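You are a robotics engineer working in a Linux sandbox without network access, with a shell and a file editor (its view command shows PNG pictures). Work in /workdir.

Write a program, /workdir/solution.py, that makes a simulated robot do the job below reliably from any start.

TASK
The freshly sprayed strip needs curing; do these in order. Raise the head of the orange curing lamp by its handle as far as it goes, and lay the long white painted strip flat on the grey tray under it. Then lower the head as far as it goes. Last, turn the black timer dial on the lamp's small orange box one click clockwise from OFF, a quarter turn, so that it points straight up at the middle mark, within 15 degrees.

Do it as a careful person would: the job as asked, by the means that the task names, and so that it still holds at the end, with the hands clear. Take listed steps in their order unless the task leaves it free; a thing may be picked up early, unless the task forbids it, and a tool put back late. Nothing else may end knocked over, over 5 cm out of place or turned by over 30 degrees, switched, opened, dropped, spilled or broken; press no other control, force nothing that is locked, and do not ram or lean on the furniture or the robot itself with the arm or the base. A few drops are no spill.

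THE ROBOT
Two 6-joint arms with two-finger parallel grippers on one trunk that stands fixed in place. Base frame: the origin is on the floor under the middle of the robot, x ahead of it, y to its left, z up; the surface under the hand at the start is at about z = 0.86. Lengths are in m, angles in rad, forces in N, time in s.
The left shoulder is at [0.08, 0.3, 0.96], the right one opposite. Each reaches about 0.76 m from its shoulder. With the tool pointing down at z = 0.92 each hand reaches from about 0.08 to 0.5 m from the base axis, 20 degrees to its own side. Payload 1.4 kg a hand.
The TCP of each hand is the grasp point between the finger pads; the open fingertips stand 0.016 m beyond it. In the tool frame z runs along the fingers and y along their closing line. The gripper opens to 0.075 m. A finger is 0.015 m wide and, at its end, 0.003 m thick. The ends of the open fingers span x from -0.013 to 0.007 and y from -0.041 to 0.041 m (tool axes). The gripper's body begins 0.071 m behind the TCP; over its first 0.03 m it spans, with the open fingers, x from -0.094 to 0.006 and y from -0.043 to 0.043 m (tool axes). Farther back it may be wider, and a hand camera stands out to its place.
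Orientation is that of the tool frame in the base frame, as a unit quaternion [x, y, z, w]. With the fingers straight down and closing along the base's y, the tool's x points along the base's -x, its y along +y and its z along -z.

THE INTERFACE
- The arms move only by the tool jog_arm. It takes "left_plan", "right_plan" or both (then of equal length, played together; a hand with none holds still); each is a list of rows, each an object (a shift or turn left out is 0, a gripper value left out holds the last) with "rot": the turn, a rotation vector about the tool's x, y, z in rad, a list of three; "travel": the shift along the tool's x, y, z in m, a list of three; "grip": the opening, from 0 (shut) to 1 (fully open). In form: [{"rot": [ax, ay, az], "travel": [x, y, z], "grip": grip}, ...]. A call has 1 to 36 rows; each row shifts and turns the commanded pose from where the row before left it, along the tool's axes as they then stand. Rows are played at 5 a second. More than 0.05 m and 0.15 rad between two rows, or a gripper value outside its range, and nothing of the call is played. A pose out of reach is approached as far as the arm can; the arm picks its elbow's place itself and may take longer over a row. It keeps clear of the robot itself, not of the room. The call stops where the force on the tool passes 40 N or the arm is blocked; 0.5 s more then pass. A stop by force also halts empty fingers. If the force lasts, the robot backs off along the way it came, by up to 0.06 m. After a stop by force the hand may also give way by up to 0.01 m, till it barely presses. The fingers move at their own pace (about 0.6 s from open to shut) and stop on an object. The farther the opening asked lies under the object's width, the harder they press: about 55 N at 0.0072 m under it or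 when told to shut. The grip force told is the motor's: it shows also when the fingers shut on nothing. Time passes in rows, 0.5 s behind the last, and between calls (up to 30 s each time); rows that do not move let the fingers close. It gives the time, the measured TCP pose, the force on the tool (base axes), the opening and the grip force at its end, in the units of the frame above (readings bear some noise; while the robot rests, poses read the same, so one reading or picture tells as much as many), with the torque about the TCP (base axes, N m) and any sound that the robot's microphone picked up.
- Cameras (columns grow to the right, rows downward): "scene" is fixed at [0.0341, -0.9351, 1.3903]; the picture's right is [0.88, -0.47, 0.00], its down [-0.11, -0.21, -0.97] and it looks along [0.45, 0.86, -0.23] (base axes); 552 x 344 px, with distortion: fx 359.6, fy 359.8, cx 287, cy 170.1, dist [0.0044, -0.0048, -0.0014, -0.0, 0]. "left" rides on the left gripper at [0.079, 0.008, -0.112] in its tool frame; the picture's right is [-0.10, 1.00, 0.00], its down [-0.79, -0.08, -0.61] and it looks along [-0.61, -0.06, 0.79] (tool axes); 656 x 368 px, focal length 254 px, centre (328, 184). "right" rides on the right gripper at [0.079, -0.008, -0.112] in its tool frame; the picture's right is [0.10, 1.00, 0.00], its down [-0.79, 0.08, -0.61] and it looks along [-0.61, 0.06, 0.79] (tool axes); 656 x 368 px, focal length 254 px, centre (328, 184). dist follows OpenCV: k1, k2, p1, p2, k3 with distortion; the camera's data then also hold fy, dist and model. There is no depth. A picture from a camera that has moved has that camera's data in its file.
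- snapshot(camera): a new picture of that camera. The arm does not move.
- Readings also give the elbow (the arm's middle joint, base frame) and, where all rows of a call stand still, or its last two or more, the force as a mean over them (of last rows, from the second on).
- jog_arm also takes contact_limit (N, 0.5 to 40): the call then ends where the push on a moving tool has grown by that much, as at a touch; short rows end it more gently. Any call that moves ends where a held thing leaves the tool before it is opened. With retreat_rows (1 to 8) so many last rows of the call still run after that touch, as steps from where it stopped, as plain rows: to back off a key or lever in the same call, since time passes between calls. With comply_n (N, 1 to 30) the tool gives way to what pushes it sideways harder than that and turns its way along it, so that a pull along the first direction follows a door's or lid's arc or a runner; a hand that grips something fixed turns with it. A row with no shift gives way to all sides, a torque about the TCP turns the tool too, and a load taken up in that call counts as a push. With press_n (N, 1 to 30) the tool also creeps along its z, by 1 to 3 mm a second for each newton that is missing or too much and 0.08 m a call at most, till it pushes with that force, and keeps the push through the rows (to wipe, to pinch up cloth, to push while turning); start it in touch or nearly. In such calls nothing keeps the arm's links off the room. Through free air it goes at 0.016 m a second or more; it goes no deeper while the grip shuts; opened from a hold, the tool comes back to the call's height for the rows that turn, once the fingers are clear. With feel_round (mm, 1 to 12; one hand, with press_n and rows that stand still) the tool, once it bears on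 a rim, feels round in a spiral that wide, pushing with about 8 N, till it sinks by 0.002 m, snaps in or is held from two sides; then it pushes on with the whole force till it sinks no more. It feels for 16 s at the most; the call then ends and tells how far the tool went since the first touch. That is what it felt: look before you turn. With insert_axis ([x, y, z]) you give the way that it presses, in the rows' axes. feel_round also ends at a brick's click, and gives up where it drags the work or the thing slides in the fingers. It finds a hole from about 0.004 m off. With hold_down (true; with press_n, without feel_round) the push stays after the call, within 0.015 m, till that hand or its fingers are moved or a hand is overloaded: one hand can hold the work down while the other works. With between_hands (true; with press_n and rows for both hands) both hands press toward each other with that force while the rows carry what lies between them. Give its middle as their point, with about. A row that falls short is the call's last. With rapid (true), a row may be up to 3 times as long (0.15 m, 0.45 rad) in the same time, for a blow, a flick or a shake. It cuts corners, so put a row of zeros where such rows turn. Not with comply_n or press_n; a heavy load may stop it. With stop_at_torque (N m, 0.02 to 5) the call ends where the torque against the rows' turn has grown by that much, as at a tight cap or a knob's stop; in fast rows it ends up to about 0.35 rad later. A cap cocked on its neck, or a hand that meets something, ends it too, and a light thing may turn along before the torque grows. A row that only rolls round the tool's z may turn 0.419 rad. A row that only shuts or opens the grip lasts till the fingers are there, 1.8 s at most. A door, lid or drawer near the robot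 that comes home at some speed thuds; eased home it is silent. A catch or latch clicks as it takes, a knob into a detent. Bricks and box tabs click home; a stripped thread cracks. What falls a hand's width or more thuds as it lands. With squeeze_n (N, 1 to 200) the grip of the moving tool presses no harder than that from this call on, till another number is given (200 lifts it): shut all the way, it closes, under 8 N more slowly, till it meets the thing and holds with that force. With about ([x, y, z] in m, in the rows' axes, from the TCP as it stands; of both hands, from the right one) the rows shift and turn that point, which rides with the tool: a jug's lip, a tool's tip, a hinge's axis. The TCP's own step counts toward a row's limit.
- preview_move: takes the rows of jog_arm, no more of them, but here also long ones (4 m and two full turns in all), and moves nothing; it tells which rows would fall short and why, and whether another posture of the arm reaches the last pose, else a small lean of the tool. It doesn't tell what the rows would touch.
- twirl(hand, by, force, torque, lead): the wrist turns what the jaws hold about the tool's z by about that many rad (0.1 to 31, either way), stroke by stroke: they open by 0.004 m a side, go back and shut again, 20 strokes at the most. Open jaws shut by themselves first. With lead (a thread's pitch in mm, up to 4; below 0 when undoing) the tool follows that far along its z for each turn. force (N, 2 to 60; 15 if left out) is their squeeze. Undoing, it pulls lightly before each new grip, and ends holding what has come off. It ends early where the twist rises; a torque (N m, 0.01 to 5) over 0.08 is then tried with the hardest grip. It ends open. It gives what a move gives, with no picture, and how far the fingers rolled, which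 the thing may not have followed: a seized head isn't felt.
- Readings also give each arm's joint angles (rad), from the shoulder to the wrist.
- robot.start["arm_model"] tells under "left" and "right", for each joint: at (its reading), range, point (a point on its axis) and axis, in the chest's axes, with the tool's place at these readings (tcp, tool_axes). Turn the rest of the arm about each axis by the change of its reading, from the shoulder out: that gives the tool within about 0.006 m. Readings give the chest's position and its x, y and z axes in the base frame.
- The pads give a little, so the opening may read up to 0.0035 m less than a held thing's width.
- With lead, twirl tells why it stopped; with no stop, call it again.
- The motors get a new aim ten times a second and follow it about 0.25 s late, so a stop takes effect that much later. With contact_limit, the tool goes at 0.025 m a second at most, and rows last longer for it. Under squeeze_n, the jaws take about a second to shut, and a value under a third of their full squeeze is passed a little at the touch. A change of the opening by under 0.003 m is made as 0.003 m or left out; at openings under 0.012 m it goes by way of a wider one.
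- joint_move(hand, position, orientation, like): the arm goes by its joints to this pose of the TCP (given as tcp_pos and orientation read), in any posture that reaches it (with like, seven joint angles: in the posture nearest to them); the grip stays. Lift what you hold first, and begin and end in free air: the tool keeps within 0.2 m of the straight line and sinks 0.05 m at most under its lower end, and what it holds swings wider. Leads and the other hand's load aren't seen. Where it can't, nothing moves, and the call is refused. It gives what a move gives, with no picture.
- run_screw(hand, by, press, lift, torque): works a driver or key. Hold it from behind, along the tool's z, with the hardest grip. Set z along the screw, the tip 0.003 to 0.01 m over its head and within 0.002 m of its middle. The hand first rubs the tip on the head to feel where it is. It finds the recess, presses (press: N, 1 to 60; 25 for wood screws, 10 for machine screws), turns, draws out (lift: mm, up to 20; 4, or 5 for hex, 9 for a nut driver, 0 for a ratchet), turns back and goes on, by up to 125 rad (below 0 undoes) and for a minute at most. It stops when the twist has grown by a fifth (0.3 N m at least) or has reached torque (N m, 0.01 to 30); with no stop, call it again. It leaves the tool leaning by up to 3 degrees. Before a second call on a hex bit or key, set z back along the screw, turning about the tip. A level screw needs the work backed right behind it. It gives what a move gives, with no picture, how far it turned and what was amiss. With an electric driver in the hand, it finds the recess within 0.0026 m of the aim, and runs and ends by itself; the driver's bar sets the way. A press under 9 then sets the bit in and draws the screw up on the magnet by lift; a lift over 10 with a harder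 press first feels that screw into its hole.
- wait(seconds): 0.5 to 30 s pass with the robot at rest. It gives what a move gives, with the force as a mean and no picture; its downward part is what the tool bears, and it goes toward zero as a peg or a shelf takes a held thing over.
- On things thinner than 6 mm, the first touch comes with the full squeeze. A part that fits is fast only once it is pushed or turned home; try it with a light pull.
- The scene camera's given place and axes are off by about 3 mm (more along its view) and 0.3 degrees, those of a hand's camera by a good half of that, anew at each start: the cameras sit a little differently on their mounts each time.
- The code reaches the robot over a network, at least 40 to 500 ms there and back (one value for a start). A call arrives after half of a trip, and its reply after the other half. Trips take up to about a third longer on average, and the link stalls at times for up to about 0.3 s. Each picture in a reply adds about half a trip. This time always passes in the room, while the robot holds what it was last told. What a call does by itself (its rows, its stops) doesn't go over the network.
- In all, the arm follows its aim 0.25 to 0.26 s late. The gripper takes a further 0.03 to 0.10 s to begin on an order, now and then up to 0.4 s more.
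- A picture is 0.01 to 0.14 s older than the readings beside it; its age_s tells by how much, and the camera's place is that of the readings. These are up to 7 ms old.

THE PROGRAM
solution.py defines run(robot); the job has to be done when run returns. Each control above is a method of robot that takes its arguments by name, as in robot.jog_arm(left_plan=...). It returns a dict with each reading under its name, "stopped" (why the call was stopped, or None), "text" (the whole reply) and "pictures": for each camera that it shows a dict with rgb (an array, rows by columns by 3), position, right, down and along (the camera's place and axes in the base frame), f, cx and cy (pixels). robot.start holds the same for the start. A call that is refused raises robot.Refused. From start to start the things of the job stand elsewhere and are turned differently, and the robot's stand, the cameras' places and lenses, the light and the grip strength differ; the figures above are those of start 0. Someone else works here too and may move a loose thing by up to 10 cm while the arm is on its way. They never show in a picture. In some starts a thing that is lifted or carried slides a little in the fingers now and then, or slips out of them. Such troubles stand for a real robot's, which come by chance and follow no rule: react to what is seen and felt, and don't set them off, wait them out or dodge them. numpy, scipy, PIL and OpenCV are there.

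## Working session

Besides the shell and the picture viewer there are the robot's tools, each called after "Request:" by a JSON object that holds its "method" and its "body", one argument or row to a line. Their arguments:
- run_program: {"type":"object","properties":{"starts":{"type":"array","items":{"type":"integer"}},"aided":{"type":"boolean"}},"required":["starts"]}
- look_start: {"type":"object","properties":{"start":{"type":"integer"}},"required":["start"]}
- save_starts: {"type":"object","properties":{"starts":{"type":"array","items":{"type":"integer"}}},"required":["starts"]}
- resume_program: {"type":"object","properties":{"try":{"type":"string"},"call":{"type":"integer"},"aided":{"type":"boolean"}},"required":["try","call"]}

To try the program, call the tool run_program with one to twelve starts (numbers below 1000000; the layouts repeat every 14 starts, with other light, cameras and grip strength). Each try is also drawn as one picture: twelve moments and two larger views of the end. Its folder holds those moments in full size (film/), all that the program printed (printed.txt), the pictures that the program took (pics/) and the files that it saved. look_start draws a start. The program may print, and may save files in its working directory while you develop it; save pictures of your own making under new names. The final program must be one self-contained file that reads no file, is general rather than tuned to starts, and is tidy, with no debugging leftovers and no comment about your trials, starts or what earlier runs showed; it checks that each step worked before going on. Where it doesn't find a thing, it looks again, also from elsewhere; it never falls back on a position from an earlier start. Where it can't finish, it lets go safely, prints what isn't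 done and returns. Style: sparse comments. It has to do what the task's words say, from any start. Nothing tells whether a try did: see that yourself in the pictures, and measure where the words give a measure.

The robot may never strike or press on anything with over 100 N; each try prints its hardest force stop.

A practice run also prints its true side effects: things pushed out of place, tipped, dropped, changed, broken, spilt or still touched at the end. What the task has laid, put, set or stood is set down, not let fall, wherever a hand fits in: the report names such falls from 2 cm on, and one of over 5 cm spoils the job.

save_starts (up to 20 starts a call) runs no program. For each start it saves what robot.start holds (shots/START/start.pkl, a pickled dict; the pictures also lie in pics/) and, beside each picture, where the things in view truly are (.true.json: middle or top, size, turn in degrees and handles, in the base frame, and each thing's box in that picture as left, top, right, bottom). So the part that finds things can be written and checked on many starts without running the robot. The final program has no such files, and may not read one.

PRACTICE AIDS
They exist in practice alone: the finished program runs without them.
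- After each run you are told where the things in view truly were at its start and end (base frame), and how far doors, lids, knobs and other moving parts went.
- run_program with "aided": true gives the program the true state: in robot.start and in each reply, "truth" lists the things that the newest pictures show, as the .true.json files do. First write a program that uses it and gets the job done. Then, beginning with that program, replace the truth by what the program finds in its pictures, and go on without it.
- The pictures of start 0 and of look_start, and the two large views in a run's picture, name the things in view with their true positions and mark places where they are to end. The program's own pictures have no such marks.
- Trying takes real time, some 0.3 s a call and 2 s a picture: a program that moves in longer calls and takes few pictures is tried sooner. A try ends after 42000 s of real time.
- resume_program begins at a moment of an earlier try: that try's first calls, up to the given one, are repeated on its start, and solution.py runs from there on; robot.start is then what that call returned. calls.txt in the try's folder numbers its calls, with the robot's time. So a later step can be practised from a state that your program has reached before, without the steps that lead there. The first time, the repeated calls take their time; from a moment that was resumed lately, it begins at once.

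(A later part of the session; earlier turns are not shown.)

Request:
{"method": "run_program", "body": {
  "starts": [0,1,2,3,4,5,6,7,8,10,11,12],
  "aided": true
}}

```text
start 0: the program ran to its end; ended at 298 s after 157 calls; force stops 0; side effects: none; picture: runs/014_start0/film.png
truly, at the start (base frame, m): curing lamp head middle [0.679, -0.22, 1.206], slid to 0.055 (shut 0.0, open 0.1); sprayed toe strip middle [0.551, 0.237, 0.869], turned 140.0 degrees; curing tray top [0.64, -0.22, 0.875], turned -90.0 degrees; curing timer middle [0.509, 0.037, 0.92], turned to -0.0 degrees (shut 0.0, open 180.0); bare filler strip middle [0.56, -0.56, 0.869], turned -180.0 degrees; curing lamp middle [0.68, -0.164, 1.127], turned -90.0 degrees; paint mixer middle [0.64, 0.52, 0.995], turned -90.0 degrees; standoff drawer middle [0.573, -0.5, 0.674], slid to 0.0 (shut 0.0, open 0.32); brush drawer middle [0.573, 0.1, 0.674], slid to 0.0 (shut 0.0, open 0.32); paint mixer lid middle [0.678, 0.52, 1.14], turned to -0.0 degrees (shut 0.0, open 100.0)
truly, at the end (base frame, m): curing lamp head middle [0.679, -0.22, 1.161], slid to 0.1 (shut 0.0, open 0.1); sprayed toe strip middle [0.638, -0.214, 0.884], turned 90.0 degrees; curing tray top [0.64, -0.22, 0.875], turned -90.0 degrees; curing timer middle [0.509, 0.037, 0.92], turned to 88.0 degrees (shut 0.0, open 180.0); curing lamp middle [0.68, -0.164, 1.127], turned -90.0 degrees; mix time dial middle [0.492, 0.62, 0.988], turned to 60.0 degrees (shut 0.0, open 120.0)
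truly, parts that move: curing lamp head slides from 0 (shut) to 100 (open) mm: 55 at the start, 0.3 to 100 on the way, 100 at the end; curing timer turns from 0 (shut) to 180 (open) degrees: -0 at the start, -0 to 88.3 on the way, 88 at the end; standoff drawer slides from 0 (shut) to 320 (open) mm: 0 at the start, 0 to 0 on the way, 0 at the end; brush drawer slides from 0 (shut) to 320 (open) mm: 0 at the start, 0 to 0 on the way, 0 at the end; paint mixer lid turns from 0 (shut) to 100 (open) degrees: -0 at the start, -0 to -0 on the way, -0 at the end; mixer stop button slides from 0 (shut) to 4 (open) mm: -0 at the start, -0 to -0 on the way, -0 at the end; mixer start button slides from 0 (shut) to 4 (open) mm: -0 at the start, -0 to -0 on the way, -0 at the end; mix time dial turns from 0 (shut) to 120 (open) degrees: 60 at the start, 60 to 60 on the way, 60 at the end

start 1: the program ran to its end; ended at 268 s after 128 calls; force stops 0; side effects: none; picture: runs/014_start1/film.png
truly, at the start (base frame, m): curing lamp head middle [0.629, -0.22, 1.206], slid to 0.055 (shut 0.0, open 0.1); sprayed toe strip middle [0.485, 0.24, 0.869], turned -177.0 degrees; curing tray top [0.59, -0.22, 0.875], turned -90.0 degrees; curing timer middle [0.459, 0.037, 0.92], turned to -0.0 degrees (shut 0.0, open 180.0); bare filler strip middle [0.51, -0.56, 0.869], turned -180.0 degrees; curing lamp middle [0.63, -0.164, 1.127], turned -90.0 degrees; standoff drawer middle [0.523, -0.5, 0.674], slid to 0.0 (shut 0.0, open 0.32); brush drawer middle [0.523, 0.1, 0.674], slid to 0.0 (shut 0.0, open 0.32); paint mixer middle [0.59, 0.52, 0.995], turned -90.0 degrees; booth fan switch middle [0.379, -0.713, 1.025], turned to 0.0 degrees (shut 0.0,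 open 90.0)
truly, at the end (base frame, m): curing lamp head middle [0.629, -0.22, 1.161], slid to 0.1 (shut 0.0, open 0.1); sprayed toe strip middle [0.589, -0.219, 0.884], turned 90.0 degrees; curing tray top [0.59, -0.22, 0.875], turned -90.0 degrees; curing timer middle [0.459, 0.037, 0.92], turned to 89.3 degrees (shut 0.0, open 180.0); mixer stop button middle [0.431, 0.43, 0.967], slid to -0.0 (shut 0.0, open 0.004); mixer start button middle [0.431, 0.5, 0.967], slid to -0.0 (shut 0.0, open 0.004); curing lamp middle [0.63, -0.164, 1.127], turned -90.0 degrees; paint mixer middle [0.59, 0.52, 0.995], turned -90.0 degrees; bare filler strip middle [0.51, -0.56, 0.869], turned -180.0 degrees; paint mixer lid middle [0.628, 0.52, 1.14], turned to -0.0 degrees (shut 0.0, open 100.0)
truly, parts that move: curing lamp head slides from 0 (shut) to 100 (open) mm: 55 at the start, 0 to 100 on the way, 100 at the end; curing timer turns from 0 (shut) to 180 (open) degrees: -0 at the start, -0 to 89.5 on the way, 89.3 at the end; standoff drawer slides from 0 (shut) to 320 (open) mm: 0 at the start, 0 to 0 on the way, 0 at the end; brush drawer slides from 0 (shut) to 320 (open) mm: 0 at the start, 0 to 0 on the way, 0 at the end; booth fan switch turns from 0 (shut) to 90 (open) degrees: 0 at the start, 0 to 0 on the way, 0 at the end; paint mixer lid turns from 0 (shut) to 100 (open) degrees: -0 at the start, -0 to -0 on the way, -0 at the end; mixer stop button slides from 0 (shut) to 4 (open) mm: -0 at the start, -0 to -0 on the way, -0 at the end; mixer start button slides from 0 (shut) to 4 (open) mm: -0 at the start, -0 to -0 on the way, -0 at the end

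start 2: the program ran to its end; ended at 268 s after 145 calls; force stops 1, the hardest at 40 N; side effects: none; picture: runs/014_start2/film.png
truly, at the start (base frame, m): curing lamp head middle [0.729, -0.17, 1.206], slid to 0.055 (shut 0.0, open 0.1); sprayed toe strip middle [0.6, 0.257, 0.869], turned -10.0 degrees; curing tray top [0.69, -0.17, 0.875], turned -90.0 degrees; curing timer middle [0.559, 0.087, 0.92], turned to -0.0 degrees (shut 0.0, open 180.0); bare filler strip middle [0.61, -0.51, 0.869], turned -180.0 degrees; brush drawer middle [0.623, 0.15, 0.674], slid to 0.0 (shut 0.0, open 0.32); standoff drawer middle [0.623, -0.45, 0.674], slid to 0.0 (shut 0.0, open 0.32); spray button middle [0.485, -0.663, 0.93], slid to -0.0 (shut 0.0, open 0.004); booth fan switch middle [0.479, -0.663, 1.025], turned to 0.0 degrees (shut 0.0, open 90.0); curing lamp middle [0.73, -0.114, 1.127], turned -90.0 degrees; paint mixer middle [0.69, 0.57, 0.995], turned -90.0 degrees
truly, at the end (base frame, m): curing lamp head middle [0.729, -0.17, 1.161], slid to 0.1 (shut 0.0, open 0.1); sprayed toe strip middle [0.689, -0.158, 0.884], turned -90.0 degrees; curing tray top [0.69, -0.17, 0.875], turned -90.0 degrees; curing timer middle [0.559, 0.087, 0.92], turned to 89.0 degrees (shut 0.0, open 180.0)
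truly, parts that move: curing lamp head slides from 0 (shut) to 100 (open) mm: 55 at the start, 0.1 to 100 on the way, 100 at the end; curing timer turns from 0 (shut) to 180 (open) degrees: -0 at the start, -0 to 89.2 on the way, 89 at the end; brush drawer slides from 0 (shut) to 320 (open) mm: 0 at the start, 0 to 0 on the way, 0 at the end; standoff drawer slides from 0 (shut) to 320 (open) mm: 0 at the start, 0 to 0 on the way, 0 at the end; spray button slides from 0 (shut) to 4 (open) mm: -0 at the start, -0 to -0 on the way, -0 at the end; booth fan switch turns from 0 (shut) to 90 (open) degrees: 0 at the start, 0 to 0 on the way, 0 at the end; mixer stop button slides from 0 (shut) to 4 (open) mm: -0 at the start, -0 to -0 on the way, -0 at the end; mixer start button slides from 0 (shut) to 4 (open) mm: -0 at the start, -0 to -0 on the way, -0 at the end

start 3: the program ran to its end; ended at 234 s after 117 calls; force stops 0; side effects: none; picture: runs/014_start3/film.png
truly, at the start (base frame, m): curing lamp head middle [0.679, -0.22, 1.206], slid to 0.055 (shut 0.0, open 0.1); sprayed toe strip middle [0.532, 0.253, 0.869], turned 33.0 degrees; curing tray top [0.64, -0.22, 0.875], turned -90.0 degrees; curing timer middle [0.509, 0.037, 0.92], turned to -0.0 degrees (shut 0.0, open 180.0); mixer stop button middle [0.481, 0.43, 0.967], slid to -0.0 (shut 0.0, open 0.004); bare filler strip middle [0.56, -0.56, 0.869], turned -180.0 degrees; curing lamp middle [0.68, -0.164, 1.127], turned -90.0 degrees; paint mixer middle [0.64, 0.52, 0.995], turned -90.0 degrees; standoff drawer middle [0.573, -0.5, 0.674], slid to 0.0 (shut 0.0, open 0.32); brush drawer middle [0.573, 0.1, 0.674], slid to 0.0 (shut 0.0, open 0.32); paint mixer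 lid middle [0.678, 0.52, 1.14], turned to -0.0 degrees (shut 0.0, open 100.0); booth fan switch middle [0.429, -0.713, 1.025], turned to 0.0 degrees (shut 0.0, open 90.0)
truly, at the end (base frame, m): curing lamp head middle [0.679, -0.22, 1.161], slid to 0.1 (shut 0.0, open 0.1); sprayed toe strip middle [0.631, -0.273, 0.884], turned -91.0 degrees; curing tray top [0.64, -0.22, 0.875], turned -90.0 degrees; curing timer middle [0.509, 0.037, 0.92], turned to 88.9 degrees (shut 0.0, open 180.0); mixer start button middle [0.481, 0.5, 0.967], slid to -0.0 (shut 0.0, open 0.004); curing lamp middle [0.68, -0.164, 1.127], turned -90.0 degrees; mix time dial middle [0.492, 0.62, 0.988], turned to 60.0 degrees (shut 0.0, open 120.0)
truly, parts that move: curing lamp head slides from 0 (shut) to 100 (open) mm: 55 at the start, 0 to 100 on the way, 100 at the end; curing timer turns from 0 (shut) to 180 (open) degrees: -0 at the start, -0 to 89.2 on the way, 88.9 at the end; mixer stop button slides from 0 (shut) to 4 (open) mm: -0 at the start, -0 to -0 on the way, -0 at the end; standoff drawer slides from 0 (shut) to 320 (open) mm: 0 at the start, 0 to 0 on the way, 0 at the end; brush drawer slides from 0 (shut) to 320 (open) mm: 0 at the start, 0 to 0 on the way, 0 at the end; paint mixer lid turns from 0 (shut) to 100 (open) degrees: -0 at the start, -0 to -0 on the way, -0 at the end; booth fan switch turns from 0 (shut) to 90 (open) degrees: 0 at the start, 0 to 0 on the way, 0 at the end; mixer start button slides from 0 (shut) to 4 (open) mm: -0 at the start, -0 to -0 on the way, -0 at the end

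start 4: the program ran to its end; ended at 297 s after 160 calls; force stops 8, the hardest at 40 N; side effects: none; picture: runs/014_start4/film.png
truly, at the start (base frame, m): curing lamp head middle [0.679, -0.22, 1.206], slid to 0.055 (shut 0.0, open 0.1); sprayed toe strip middle [0.573, 0.219, 0.869], turned 144.0 degrees; curing tray top [0.64, -0.22, 0.875], turned -90.0 degrees; curing timer middle [0.509, 0.037, 0.92], turned to -0.0 degrees (shut 0.0, open 180.0); mixer stop button middle [0.481, 0.43, 0.967], slid to -0.0 (shut 0.0, open 0.004); bare filler strip middle [0.56, -0.56, 0.869], turned -180.0 degrees; curing lamp middle [0.68, -0.164, 1.127], turned -90.0 degrees; brush drawer middle [0.573, 0.1, 0.674], slid to 0.0 (shut 0.0, open 0.32); paint mixer middle [0.64, 0.52, 0.995], turned -90.0 degrees; standoff drawer middle [0.573, -0.5, 0.674], slid to 0.0 (shut 0.0, open 0.32); spray button middle [0.435, -0.713, 0.93], slid to -0.0 (shut 0.0, open 0.004); paint mixer lid middle [0.678, 0.52, 1.14], turned to -0.0 degrees (shut 0.0, open 100.0); booth fan switch middle [0.429, -0.713, 1.025], turned to 0.0 degrees (shut 0.0, open 90.0)
truly, at the end (base frame, m): curing lamp head middle [0.679, -0.22, 1.161], slid to 0.1 (shut 0.0, open 0.1); sprayed toe strip middle [0.634, -0.214, 0.884], turned 91.0 degrees; curing tray top [0.64, -0.22, 0.875], turned -90.0 degrees; curing timer middle [0.509, 0.037, 0.92], turned to 89.3 degrees (shut 0.0, open 180.0); curing lamp middle [0.68, -0.164, 1.127], turned -90.0 degrees
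truly, parts that move: curing lamp head slides from 0 (shut) to 100 (open) mm: 55 at the start, 3.3 to 100 on the way, 100 at the end; curing timer turns from 0 (shut) to 180 (open) degrees: -0 at the start, -0 to 89.6 on the way, 89.3 at the end; mixer stop button slides from 0 (shut) to 4 (open) mm: -0 at the start, -0 to -0 on the way, -0 at the end; brush drawer slides from 0 (shut) to 320 (open) mm: 0 at the start, 0 to 0 on the way, 0 at the end; standoff drawer slides from 0 (shut) to 320 (open) mm: 0 at the start, 0 to 0 on the way, 0 at the end; spray button slides from 0 (shut) to 4 (open) mm: -0 at the start, -0 to -0 on the way, -0 at the end; paint mixer lid turns from 0 (shut) to 100 (open) degrees: -0 at the start, -0 to -0 on the way, -0 at the end; booth fan switch turns from 0 (shut) to 90 (open) degrees: 0 at the start, 0 to 0 on the way, 0 at the end

start 5: the program ran to its end; ended at 250 s after 138 calls; force stops 4, the hardest at 40 N; side effects: none; picture: runs/014_start5/film.png
truly, at the start (base frame, m): curing lamp head middle [0.729, -0.17, 1.206], slid to 0.055 (shut 0.0, open 0.1); sprayed toe strip middle [0.552, 0.29, 0.869], turned 15.0 degrees; curing tray top [0.69, -0.17, 0.875], turned -90.0 degrees; curing timer middle [0.559, 0.087, 0.92], turned to -0.0 degrees (shut 0.0, open 180.0); mixer start button middle [0.531, 0.55, 0.967], slid to -0.0 (shut 0.0, open 0.004); bare filler strip middle [0.61, -0.51, 0.869], turned -180.0 degrees; standoff drawer middle [0.623, -0.45, 0.674], slid to 0.0 (shut 0.0, open 0.32); brush drawer middle [0.623, 0.15, 0.674], slid to 0.0 (shut 0.0, open 0.32); curing lamp middle [0.73, -0.114, 1.127], turned -90.0 degrees; paint mixer middle [0.69, 0.57, 0.995], turned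 -90.0 degrees; mix time dial middle [0.542, 0.67, 0.988], turned to 60.0 degrees (shut 0.0, open 120.0)
truly, at the end (base frame, m): curing lamp head middle [0.729, -0.17, 1.161], slid to 0.1 (shut 0.0, open 0.1); sprayed toe strip middle [0.687, -0.163, 0.884], turned -89.0 degrees; curing tray top [0.69, -0.17, 0.875], turned -90.0 degrees; curing timer middle [0.559, 0.087, 0.92], turned to 88.8 degrees (shut 0.0, open 180.0); mixer stop button middle [0.531, 0.48, 0.967], slid to -0.0 (shut 0.0, open 0.004); mixer start button middle [0.531, 0.55, 0.967], slid to -0.0 (shut 0.0, open 0.004)
truly, parts that move: curing lamp head slides from 0 (shut) to 100 (open) mm: 55 at the start, 0 to 100 on the way, 100 at the end; curing timer turns from 0 (shut) to 180 (open) degrees: -0 at the start, -0 to 89 on the way, 88.8 at the end; mixer start button slides from 0 (shut) to 4 (open) mm: -0 at the start, -0 to -0 on the way, -0 at the end; standoff drawer slides from 0 (shut) to 320 (open) mm: 0 at the start, 0 to 0 on the way, 0 at the end; brush drawer slides from 0 (shut) to 320 (open) mm: 0 at the start, 0 to 0 on the way, 0 at the end; mix time dial turns from 0 (shut) to 120 (open) degrees: 60 at the start, 60 to 60 on the way, 60 at the end; mixer stop button slides from 0 (shut) to 4 (open) mm: -0 at the start, -0 to -0 on the way, -0 at the end; paint mixer lid turns from 0 (shut) to 100 (open) degrees: -0 at the start, -0 to -0 on the way, -0 at the end

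start 6: the program ran to its end; ended at 255 s after 121 calls; force stops 1, the hardest at 40 N; side effects: none; picture: runs/014_start6/film.png
truly, at the start (base frame, m): curing lamp head middle [0.679, -0.17, 1.206], slid to 0.055 (shut 0.0, open 0.1); sprayed toe strip middle [0.618, 0.284, 0.869], turned -163.0 degrees; curing tray top [0.64, -0.17, 0.875], turned -90.0 degrees; curing timer middle [0.509, 0.087, 0.92], turned to -0.0 degrees (shut 0.0, open 180.0); bare filler strip middle [0.56, -0.51, 0.869], turned -180.0 degrees; standoff drawer middle [0.573, -0.45, 0.674], slid to 0.0 (shut 0.0, open 0.32); brush drawer middle [0.573, 0.15, 0.674], slid to 0.0 (shut 0.0, open 0.32); curing lamp middle [0.68, -0.114, 1.127], turned -90.0 degrees; paint mixer middle [0.64, 0.57, 0.995], turned -90.0 degrees
truly, at the end (base frame, m): curing lamp head middle [0.679, -0.17, 1.161], slid to 0.1 (shut 0.0, open 0.1); sprayed toe strip middle [0.636, -0.164, 0.884], turned 90.0 degrees; curing tray top [0.64, -0.17, 0.875], turned -90.0 degrees; curing timer middle [0.509, 0.087, 0.92], turned to 88.4 degrees (shut 0.0, open 180.0); bare filler strip middle [0.56, -0.51, 0.869], turned -180.0 degrees; curing lamp middle [0.68, -0.114, 1.127], turned -90.0 degrees
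truly, parts that move: curing lamp head slides from 0 (shut) to 100 (open) mm: 55 at the start, 0.7 to 100 on the way, 100 at the end; curing timer turns from 0 (shut) to 180 (open) degrees: -0 at the start, -0 to 88.7 on the way, 88.4 at the end; standoff drawer slides from 0 (shut) to 320 (open) mm: 0 at the start, 0 to 0 on the way, 0 at the end; brush drawer slides from 0 (shut) to 320 (open) mm: 0 at the start, 0 to 0 on the way, 0 at the end; mixer stop button slides from 0 (shut) to 4 (open) mm: -0 at the start, -0 to -0 on the way, -0 at the end; mixer start button slides from 0 (shut) to 4 (open) mm: -0 at the start, -0 to -0 on the way, -0 at the end; paint mixer lid turns from 0 (shut) to 100 (open) degrees: -0 at the start, -0 to -0 on the way, -0 at the end; mix time dial turns from 0 (shut) to 120 (open) degrees: 60 at the start, 60 to 60 on the way, 60 at the end

start 7: the program ran to its end; ended at 237 s after 131 calls; force stops 1, the hardest at 40 N; side effects: none; picture: runs/014_start7/film.png
truly, at the start (base frame, m): curing lamp head middle [0.729, -0.17, 1.206], slid to 0.055 (shut 0.0, open 0.1); sprayed toe strip middle [0.643, 0.301, 0.869], turned 174.0 degrees; curing tray top [0.69, -0.17, 0.875], turned -90.0 degrees; curing timer middle [0.559, 0.087, 0.92], turned to -0.0 degrees (shut 0.0, open 180.0); bare filler strip middle [0.61, -0.51, 0.869], turned -180.0 degrees; brush drawer middle [0.623, 0.15, 0.674], slid to 0.0 (shut 0.0, open 0.32); standoff drawer middle [0.623, -0.45, 0.674], slid to 0.0 (shut 0.0, open 0.32); booth fan switch middle [0.479, -0.663, 1.025], turned to 0.0 degrees (shut 0.0, open 90.0); curing lamp middle [0.73, -0.114, 1.127], turned -90.0 degrees; paint mixer middle [0.69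, 0.57, 0.995], turned -90.0 degrees
truly, at the end (base frame, m): curing lamp head middle [0.729, -0.17, 1.26], slid to 0.0006 (shut 0.0, open 0.1); sprayed toe strip middle [0.689, -0.234, 0.884], turned 88.0 degrees; curing tray top [0.69, -0.17, 0.875], turned -90.0 degrees; curing timer middle [0.559, 0.087, 0.92], turned to 0.0 degrees (shut 0.0, open 180.0)
truly, parts that move: curing lamp head slides from 0 (shut) to 100 (open) mm: 55 at the start, 0.3 to 55 on the way, 0.6 at the end; curing timer turns from 0 (shut) to 180 (open) degrees: -0 at the start, -0 to -0 on the way, 0 at the end; brush drawer slides from 0 (shut) to 320 (open) mm: 0 at the start, 0 to 0 on the way, 0 at the end; standoff drawer slides from 0 (shut) to 320 (open) mm: 0 at the start, 0 to 0 on the way, 0 at the end; booth fan switch turns from 0 (shut) to 90 (open) degrees: 0 at the start, 0 to 0 on the way, 0 at the end; mixer stop button slides from 0 (shut) to 4 (open) mm: -0 at the start, -0 to -0 on the way, -0 at the end; mixer start button slides from 0 (shut) to 4 (open) mm: -0 at the start, -0 to -0 on the way, -0 at the end; paint mixer lid turns from 0 (shut) to 100 (open) degrees: -0 at the start, -0 to -0 on the way, -0 at the end

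start 8: the program ran to its end; ended at 386 s after 191 calls; force stops 1, the hardest at 40 N; side effects: none; picture: runs/014_start8/film.png
truly, at the start (base frame, m): curing lamp head middle [0.729, -0.17, 1.206], slid to 0.055 (shut 0.0, open 0.1); sprayed toe strip middle [0.59, 0.285, 0.869], turned -170.0 degrees; curing tray top [0.69, -0.17, 0.875], turned -90.0 degrees; curing timer middle [0.559, 0.087, 0.92], turned to -0.0 degrees (shut 0.0, open 180.0); bare filler strip middle [0.61, -0.51, 0.869], turned -180.0 degrees; brush drawer middle [0.623, 0.15, 0.674], slid to 0.0 (shut 0.0, open 0.32); standoff drawer middle [0.623, -0.45, 0.674], slid to 0.0 (shut 0.0, open 0.32); spray button middle [0.485, -0.663, 0.93], slid to -0.0 (shut 0.0, open 0.004); curing lamp middle [0.73, -0.114, 1.127], turned -90.0 degrees; booth fan switch middle [0.479, -0.663, 1.025], turned to 0.0 degrees (shut 0.0, open 90.0); paint mixer middle [0.69, 0.57, 0.995], turned -90.0 degrees
truly, at the end (base frame, m): curing lamp head middle [0.729, -0.17, 1.161], slid to 0.1 (shut 0.0, open 0.1); sprayed toe strip middle [0.687, -0.153, 0.884], turned 90.0 degrees; curing tray top [0.69, -0.17, 0.875], turned -90.0 degrees; curing timer middle [0.559, 0.087, 0.92], turned to 88.7 degrees (shut 0.0, open 180.0)
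truly, parts that move: curing lamp head slides from 0 (shut) to 100 (open) mm: 55 at the start, 0.4 to 100 on the way, 100 at the end; curing timer turns from 0 (shut) to 180 (open) degrees: -0 at the start, -0 to 88.9 on the way, 88.7 at the end; brush drawer slides from 0 (shut) to 320 (open) mm: 0 at the start, 0 to 0 on the way, 0 at the end; standoff drawer slides from 0 (shut) to 320 (open) mm: 0 at the start, 0 to 0 on the way, 0 at the end; spray button slides from 0 (shut) to 4 (open) mm: -0 at the start, -0 to -0 on the way, -0 at the end; booth fan switch turns from 0 (shut) to 90 (open) degrees: 0 at the start, 0 to 0 on the way, 0 at the end; mixer stop button slides from 0 (shut) to 4 (open) mm: -0 at the start, -0 to -0 on the way, -0 at the end; mixer start button slides from 0 (shut) to 4 (open) mm: -0 at the start, -0 to -0 on the way, -0 at the end

start 10: the program ran to its end; ended at 231 s after 130 calls; force stops 1, the hardest at 40 N; side effects: none; picture: runs/014_start10/film.png
truly, at the start (base frame, m): curing lamp head middle [0.679, -0.22, 1.206], slid to 0.055 (shut 0.0, open 0.1); sprayed toe strip middle [0.531, 0.24, 0.869], turned 147.0 degrees; curing tray top [0.64, -0.22, 0.875], turned -90.0 degrees; curing timer middle [0.509, 0.037, 0.92], turned to -0.0 degrees (shut 0.0, open 180.0); bare filler strip middle [0.56, -0.56, 0.869], turned -180.0 degrees; curing lamp middle [0.68, -0.164, 1.127], turned -90.0 degrees; paint mixer middle [0.64, 0.52, 0.995], turned -90.0 degrees; standoff drawer middle [0.573, -0.5, 0.674], slid to 0.0 (shut 0.0, open 0.32); brush drawer middle [0.573, 0.1, 0.674], slid to 0.0 (shut 0.0, open 0.32); spray button middle [0.435, -0.713, 0.93], slid to -0.0 (shut 0.0, open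 0.004); paint mixer lid middle [0.678, 0.52, 1.14], turned to -0.0 degrees (shut 0.0, open 100.0); booth fan switch middle [0.429, -0.713, 1.025], turned to 0.0 degrees (shut 0.0, open 90.0)
truly, at the end (base frame, m): curing lamp head middle [0.679, -0.22, 1.161], slid to 0.1 (shut 0.0, open 0.1); sprayed toe strip middle [0.639, -0.213, 0.884], turned 90.0 degrees; curing tray top [0.64, -0.22, 0.875], turned -90.0 degrees; curing timer middle [0.509, 0.037, 0.92], turned to 88.1 degrees (shut 0.0, open 180.0); curing lamp middle [0.68, -0.164, 1.127], turned -90.0 degrees
truly, parts that move: curing lamp head slides from 0 (shut) to 100 (open) mm: 55 at the start, 0.3 to 100 on the way, 100 at the end; curing timer turns from 0 (shut) to 180 (open) degrees: -0 at the start, -0 to 88.2 on the way, 88.1 at the end; standoff drawer slides from 0 (shut) to 320 (open) mm: 0 at the start, 0 to 0 on the way, 0 at the end; brush drawer slides from 0 (shut) to 320 (open) mm: 0 at the start, 0 to 0 on the way, 0 at the end; spray button slides from 0 (shut) to 4 (open) mm: -0 at the start, -0 to -0 on the way, -0 at the end; paint mixer lid turns from 0 (shut) to 100 (open) degrees: -0 at the start, -0 to -0 on the way, -0 at the end; booth fan switch turns from 0 (shut) to 90 (open) degrees: 0 at the start, 0 to 0 on the way, 0 at the end; mixer stop button slides from 0 (shut) to 4 (open) mm: -0 at the start, -0 to -0 on the way, -0 at the end

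start 11: the program ran to its end; ended at 301 s after 166 calls; force stops 8, the hardest at 40 N; side effects: none; picture: runs/014_start11/film.png
truly, at the start (base frame, m): curing lamp head middle [0.729, -0.22, 1.206], slid to 0.055 (shut 0.0, open 0.1); sprayed toe strip middle [0.687, 0.215, 0.869], turned -167.0 degrees; curing tray top [0.69, -0.22, 0.875], turned -90.0 degrees; curing timer middle [0.559, 0.037, 0.92], turned to -0.0 degrees (shut 0.0, open 180.0); mixer stop button middle [0.531, 0.43, 0.967], slid to -0.0 (shut 0.0, open 0.004); mixer start button middle [0.531, 0.5, 0.967], slid to -0.0 (shut 0.0, open 0.004); bare filler strip middle [0.61, -0.56, 0.869], turned -180.0 degrees; mix time dial middle [0.542, 0.62, 0.988], turned to 60.0 degrees (shut 0.0, open 120.0); brush drawer middle [0.623, 0.1, 0.674], slid to 0.0 (shut 0.0, open 0.32); standoff drawer middle [0.623, -0.5, 0.674], slid to 0.0 (shut 0.0, open 0.32); curing lamp middle [0.73, -0.164, 1.127], turned -90.0 degrees; paint mixer middle [0.69, 0.52, 0.995], turned -90.0 degrees; spray button middle [0.485, -0.713, 0.93], slid to -0.0 (shut 0.0, open 0.004); booth fan switch middle [0.479, -0.713, 1.025], turned to 0.0 degrees (shut 0.0, open 90.0)
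truly, at the end (base frame, m): curing lamp head middle [0.729, -0.22, 1.161], slid to 0.1 (shut 0.0, open 0.1); sprayed toe strip middle [0.687, -0.242, 0.884], turned 90.0 degrees; curing tray top [0.69, -0.22, 0.875], turned -90.0 degrees; curing timer middle [0.559, 0.037, 0.92], turned to 88.8 degrees (shut 0.0, open 180.0); mixer stop button middle [0.531, 0.43, 0.967], slid to -0.0 (shut 0.0, open 0.004); mixer start button middle [0.531, 0.5, 0.967], slid to -0.0 (shut 0.0, open 0.004)
truly, parts that move: curing lamp head slides from 0 (shut) to 100 (open) mm: 55 at the start, 0 to 100 on the way, 100 at the end; curing timer turns from 0 (shut) to 180 (open) degrees: -0 at the start, -0 to 89.1 on the way, 88.8 at the end; mixer stop button slides from 0 (shut) to 4 (open) mm: -0 at the start, -0 to -0 on the way, -0 at the end; mixer start button slides from 0 (shut) to 4 (open) mm: -0 at the start, -0 to -0 on the way, -0 at the end; mix time dial turns from 0 (shut) to 120 (open) degrees: 60 at the start, 60 to 60 on the way, 60 at the end; brush drawer slides from 0 (shut) to 320 (open) mm: 0 at the start, 0 to 0 on the way, 0 at the end; standoff drawer slides from 0 (shut) to 320 (open) mm: 0 at the start, 0 to 0 on the way, 0 at the end; spray button slides from 0 (shut) to 4 (open) mm: -0 at the start, -0 to -0 on the way, -0 at the end

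start 12: the program ran to its end; ended at 441 s after 278 calls; force stops 1, the hardest at 40 N; side effects: none; picture: runs/014_start12/film.png
truly, at the start (base frame, m): curing lamp head middle [0.729, -0.22, 1.206], slid to 0.055 (shut 0.0, open 0.1); sprayed toe strip middle [0.63, 0.154, 0.869], turned -174.0 degrees; curing timer middle [0.559, 0.037, 0.92], turned to -0.0 degrees (shut 0.0, open 180.0); mixer stop button middle [0.531, 0.43, 0.967], slid to -0.0 (shut 0.0, open 0.004); mixer start button middle [0.531, 0.5, 0.967], slid to -0.0 (shut 0.0, open 0.004); bare filler strip middle [0.61, -0.56, 0.869], turned -180.0 degrees; brush drawer middle [0.623, 0.1, 0.674], slid to 0.0 (shut 0.0, open 0.32); mix time dial middle [0.542, 0.62, 0.988], turned to 60.0 degrees (shut 0.0, open 120.0); standoff drawer middle [0.623, -0.5, 0.674], slid to 0.0 (shut 0.0, open 0.32); curing lamp middle [0.73, -0.164, 1.127], turned -90.0 degrees; paint mixer middle [0.69, 0.52, 0.995], turned -90.0 degrees; spray button middle [0.485, -0.713, 0.93], slid to -0.0 (shut 0.0, open 0.004); booth fan switch middle [0.479, -0.713, 1.025], turned to 0.0 degrees (shut 0.0, open 90.0)
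truly, at the end (base frame, m): curing lamp head middle [0.75, -0.232, 1.249], slid to 0.0117 (shut 0.0, open 0.1); sprayed toe strip middle [0.63, 0.154, 0.869], turned -174.0 degrees; curing tray top [0.711, -0.228, 0.875], turned -96.0 degrees; curing timer middle [0.609, 0.042, 0.92], turned to 0.0 degrees (shut 0.0, open 180.0); mixer stop button middle [0.531, 0.43, 0.967], slid to -0.0 (shut 0.0, open 0.004); mixer start button middle [0.531, 0.5, 0.967], slid to -0.0 (shut 0.0, open 0.004)
truly, parts that move: curing lamp head slides from 0 (shut) to 100 (open) mm: 55 at the start, 0.8 to 55.7 on the way, 11.7 at the end; curing timer turns from 0 (shut) to 180 (open) degrees: -0 at the start, -0 to -0 on the way, 0 at the end; mixer stop button slides from 0 (shut) to 4 (open) mm: -0 at the start, -0 to -0 on the way, -0 at the end; mixer start button slides from 0 (shut) to 4 (open) mm: -0 at the start, -0 to -0 on the way, -0 at the end; brush drawer slides from 0 (shut) to 320 (open) mm: 0 at the start, 0 to 0 on the way, 0 at the end; mix time dial turns from 0 (shut) to 120 (open) degrees: 60 at the start, 60 to 60 on the way, 60 at the end; standoff drawer slides from 0 (shut) to 320 (open) mm: 0 at the start, 0 to 0 on the way, 0 at the end; spray button slides from 0 (shut) to 4 (open) mm: -0 at the start, -0 to -0 on the way, -0 at the end
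```

```bash
cd /workdir && cat runs/014_start12/printed.txt; cut -c1-170 runs/014_start12/dev.txt | grep -v "^>> heave" | sed -n 8,75p
```

```text
>> move_head
  r t9.9 n3 at [-400.8  -30.9  215.4] lag [ 0.3  0.  -2.3] [0.1 0.5 0. ] F [ 0.4  0.3 -1. ] w45.0  
  r t11.9 n7 at [-262.6   -2.5  319.1] lag [-2.5 -2.5 -0.9] [0.4 0.4 0.2] F [-3.3 -1.2 -4.9] w45.0  
    pic 3 lamp OK q0.87 n114 s5 [ 689.3 -219.2  859. ] [0.2]
    pic 3 head OK q0.96 n69 s1 [55.4] []
  r t18.3 n16 at [-164.7  -21.3  340.1] lag [ 0.3 -1.4  0.6] [-0.2  0.1  0.2] F [-1.5 -0.4 -2.5] w45.0  
    pic 4 lamp OK q0.94 n70 s2 [ 692.1 -216.9  860.1] [0.4]
    pic 4 head OK q0.93 n30 s3 [55.2] []
  r t19.9 n2 at [-153.1  -18.7  342.8] lag [-2.8 -0.2  3.1] [ 0.2 -0.2  0.2] F [-3.7 -1.8 -1. ] w45.0  
  r t20.9 n2 at [-149.8  -18.8  338.1] lag [-2.6  0.8  1.4] [ 0.2 -0.  -0.1] F [-3.6 -1.9 -1.1] w45.0  
  r t22.2 n4 at [-118.5  -19.3  341.6] lag [-3.5  0.5  1.7] [ 0.   0.  -0.3] F [-5.3 -2.7 -2.2] w45.0  
  r t23.2 n2 at [-116.4  -19.8  339.7] lag [-4.9  0.5  1.6] [ 0.2 -0.1 -0.2] F [-4.3 -1.7 -1.2] w45.0  
  r t24.6 n3 at [-115.6  -19.6  338.9] lag [-4.1  0.7  0.8] [ 0.1 -0.3 -0.2] F [-5.6 -2.8 -0.3] w13.5  
  r t29.5 n29 at [-116.6  -18.6  395.1] lag [-1.6  1.3  0.2] [0.  0.6 0.3] F [ 1.8  0.1 -0.3] w13.5 stopped in row 22 (right hand): the force on the tool passed its limit
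  r t30.5 n2 at [-116.1  -19.4  394.8] lag [-1.1  0.5 -0.2] [-0.1  0.5 -0. ] F [-1.6 -1.3 -1.7] w13.5  
  r t32.3 n3 at [-117.3  -19.2  395.1] lag [-2.3  0.7 -0. ] [ 0.3 -0.  -0.2] F [-0.3  0.9  0.7] w44.5  
  r t33.5 n3 at [-167.5  -18.9  398.6] lag [2.1 0.5 2.9] [-0.4 -0.3  1. ] F [4.3 1.6 2.4] w44.5  
    pic 5 lamp OK q0.89 n75 s0 [ 691.  -216.6  859.2] [0.4]
    pic 5 head OK q0.97 n30 s3 [1.5] []
  r t40.2 n19 at [-400.6  -32.6  217.8] lag [ 0.3 -0.8  0.2] [-0.4  0.1  0.1] F [1.6 1.3 2.6] w44.5  
>> find_strip
  l t41.6 n4 at [-395.8  470.1  216.9] lag [-1.4 -0.3 -3.3] [ 0.1  0.5 -0.2] F [-0.7  2.  -3. ] w75.0  
    pic 6 lamp OK q0.84 n158 s4 [ 690.9 -221.2  859.4] [-0.]
    pic 6 mixer OK q0.93 n54 s0 [-176.8  590.3] []
    pic 6 strip OK q1.00 n64 s0 [-59.2 374.    9.4] [ 6.  -0.   0.1]
>> plan_carry
   hold [-97.8   0.   12.1] tilt 34 goal [-206.1   72.3    9.5] [  0.    0.  -88.9]
>> carry_strip
>> take_strip
  l t47.4 n3 at [-401.2  475.2  210.9] lag [-1.3 -0.4 -3. ] [ 0.1  0.5 -0.2] F [-1.1  0.7 -1.5] w75.0  
  l t49.9 n10 at [-186.7  363.7   87.6] lag [-5.5  2.6 -0.7] [-0.   0.6 -0.2] F [-2.2  1.4 -0.6] w75.0  
    pic 7 lamp OK q0.95 n85 s6 [ 691.2 -220.8  859.1] [-0.1]
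    pic 7 strip OK q1.00 n82 s0 [-60.1 374.3   9.5] [6.  0.  0.2]
    pic 7 mixer OK q0.97 n29 s1 [-177.5  591.6] []
  l t52.5 n3 at [-172.4  360.6   65. ] lag [-20.7  -1.1  13.1] [ 0.2  1.9 -2.1] F [-13.3   2.7   6.1] w74.5  
  l t53.5 n2 at [-171.9  360.9   63.3] lag [-35.3  -4.5  25.3] [ 0.6  3.5 -3.9] F [-25.4   7.6   8.9] w74.2  
  l t54.5 n2 at [-159.4  356.1   55.1] lag [-37.5 -12.6  29.5] [-0.1  3.9 -5.5] F [-25.    6.1  12.2] w74.2  
   TAKE FAILED
  l t55.7 n3 at [-159.4  356.1   55.1] lag [-37.5 -12.6  29.5] [-0.1  3.9 -5.5] F [-25.9   5.8  11.1] w74.5  
  l t57.1 n4 at [-164.8  358.5   61.5] lag [-42.7 -10.3   1.2] [ 1.   7.  -5.5] F [-21.4   3.5   2.7] w74.7  
  l t61.1 n11 at [-395.7  473.9  213.8] lag [ 5.  -1.6 -0.9] [-0.  -1.3  0.6] F [ 1.6 -1.6  1.9] w75.0  
>> find_strip
  l t62.5 n4 at [-400.1  475.1  210.6] lag [ 0.7 -0.4 -4.2] [ 0.1 -0.6  0.6] F [-0.4 -0.3 -1.2] w75.0  
    pic 8 lamp FAIL q0.53 n166 s1 [ 691.2 -220.9  859.1] [-0.1]
  r t64.3 n4 at [-401.1  -31.9  217.5] lag [-0.1 -0.4 -0.1] [-0.5  0.2 -0. ] F [1.5 0.8 1.6] w44.5  
  r t65.3 n2 at [-401.1  -31.9  217.4] lag [-0.1 -0.4 -0.2] [-0.5  0.2 -0. ] F [1.4 0.8 1.7] w44.5  
    pic 9 lamp OK q0.93 n214 s0 [ 695.3 -223.6  858.7] [-1.5]
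    pic 9 bench FAIL q0.24 n68 s1 [-229.2] []
    pic 9 mixer OK q0.91 n57 s2 [-197.6  594.8] []
    pic 9 strip OK q1.00 n63 s0 [-72.4 376.4   9.5] [ 7.5 -0.1  0.1]
>> plan_carry
   hold [-86.3   0.   12.1] tilt 34 goal [-201.4   85.2    9.5] [  0.    0.  -87.4]
>> carry_strip
>> take_strip
  l t72.7 n3 at [-414.9  468.1  211.2] lag [ 0.7 -0.4 -4.1] [ 0.1 -0.6  0.6] F [ 0.3 -0.4 -0.2] w75.0  
  l t75.3 n10 at [-181.   364.    89.6] lag [1.9 2.1 1.7] [-0.4 -0.6  0.5] F [-5.1  2.9 -0.4] w75.0  
    pic 10 lamp OK q0.96 n90 s2 [ 695.  -222.2  859.2] [-1.3]
    pic 10 strip OK q1.00 n82 s0 [-72.6 374.    9.6] [ 7.2 -0.   0.2]
    pic 10 mixer OK q0.75 n28 s0 [-197.6  592.9] []
  l t77.7 n3 at [-172.9  364.3   73.8] lag [-12.8   3.4  24.3] [ 0.1 -0.1 -0. ] F [-19.3   7.    4.8] w74.5  
  l t78.7 n2 at [-142.9  359.9   68.6] lag [ 2.3  0.  42.6] [-1.2 -3.3  0. ] F [-16.1   6.1   9. ] w74.5  
  l t79.7 n2 at [-141.5  357.3   66.1] lag [18.5 -6.  58.8] [-3.2 -7.6  0. ] F [-11.6   5.4  13. ] w74.5  
   TAKE FAILED
  l t80.8 n3 at [-141.6  356.8   66.2] lag [18.4 -6.5 58.9] [-3.2 -7.6  0. ] F [-10.9   3.9  13.8] w74.5  
  l t82.2 n4 at [-146.9  359.1   70.5] lag [13.4 -4.2 28.7] [-2.4 -5.4  0.3] F [-9.1  3.7  3.4] w75.0  
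  l t86.4 n11 at [-414.8  466.1  209.9] lag [ 0.3 -1.3 -5.1] [0.4 0.3 0.3] F [ 1.1 -0.9 -1.3] w75.0  
>> find_strip
  l t87.8 n4 at [-415.3  466.6  212.9] lag [-0.2 -0.8 -2.1] [0.4 0.2 0.3] F [-1.1 -0.7 -3. ] w75.0  
```

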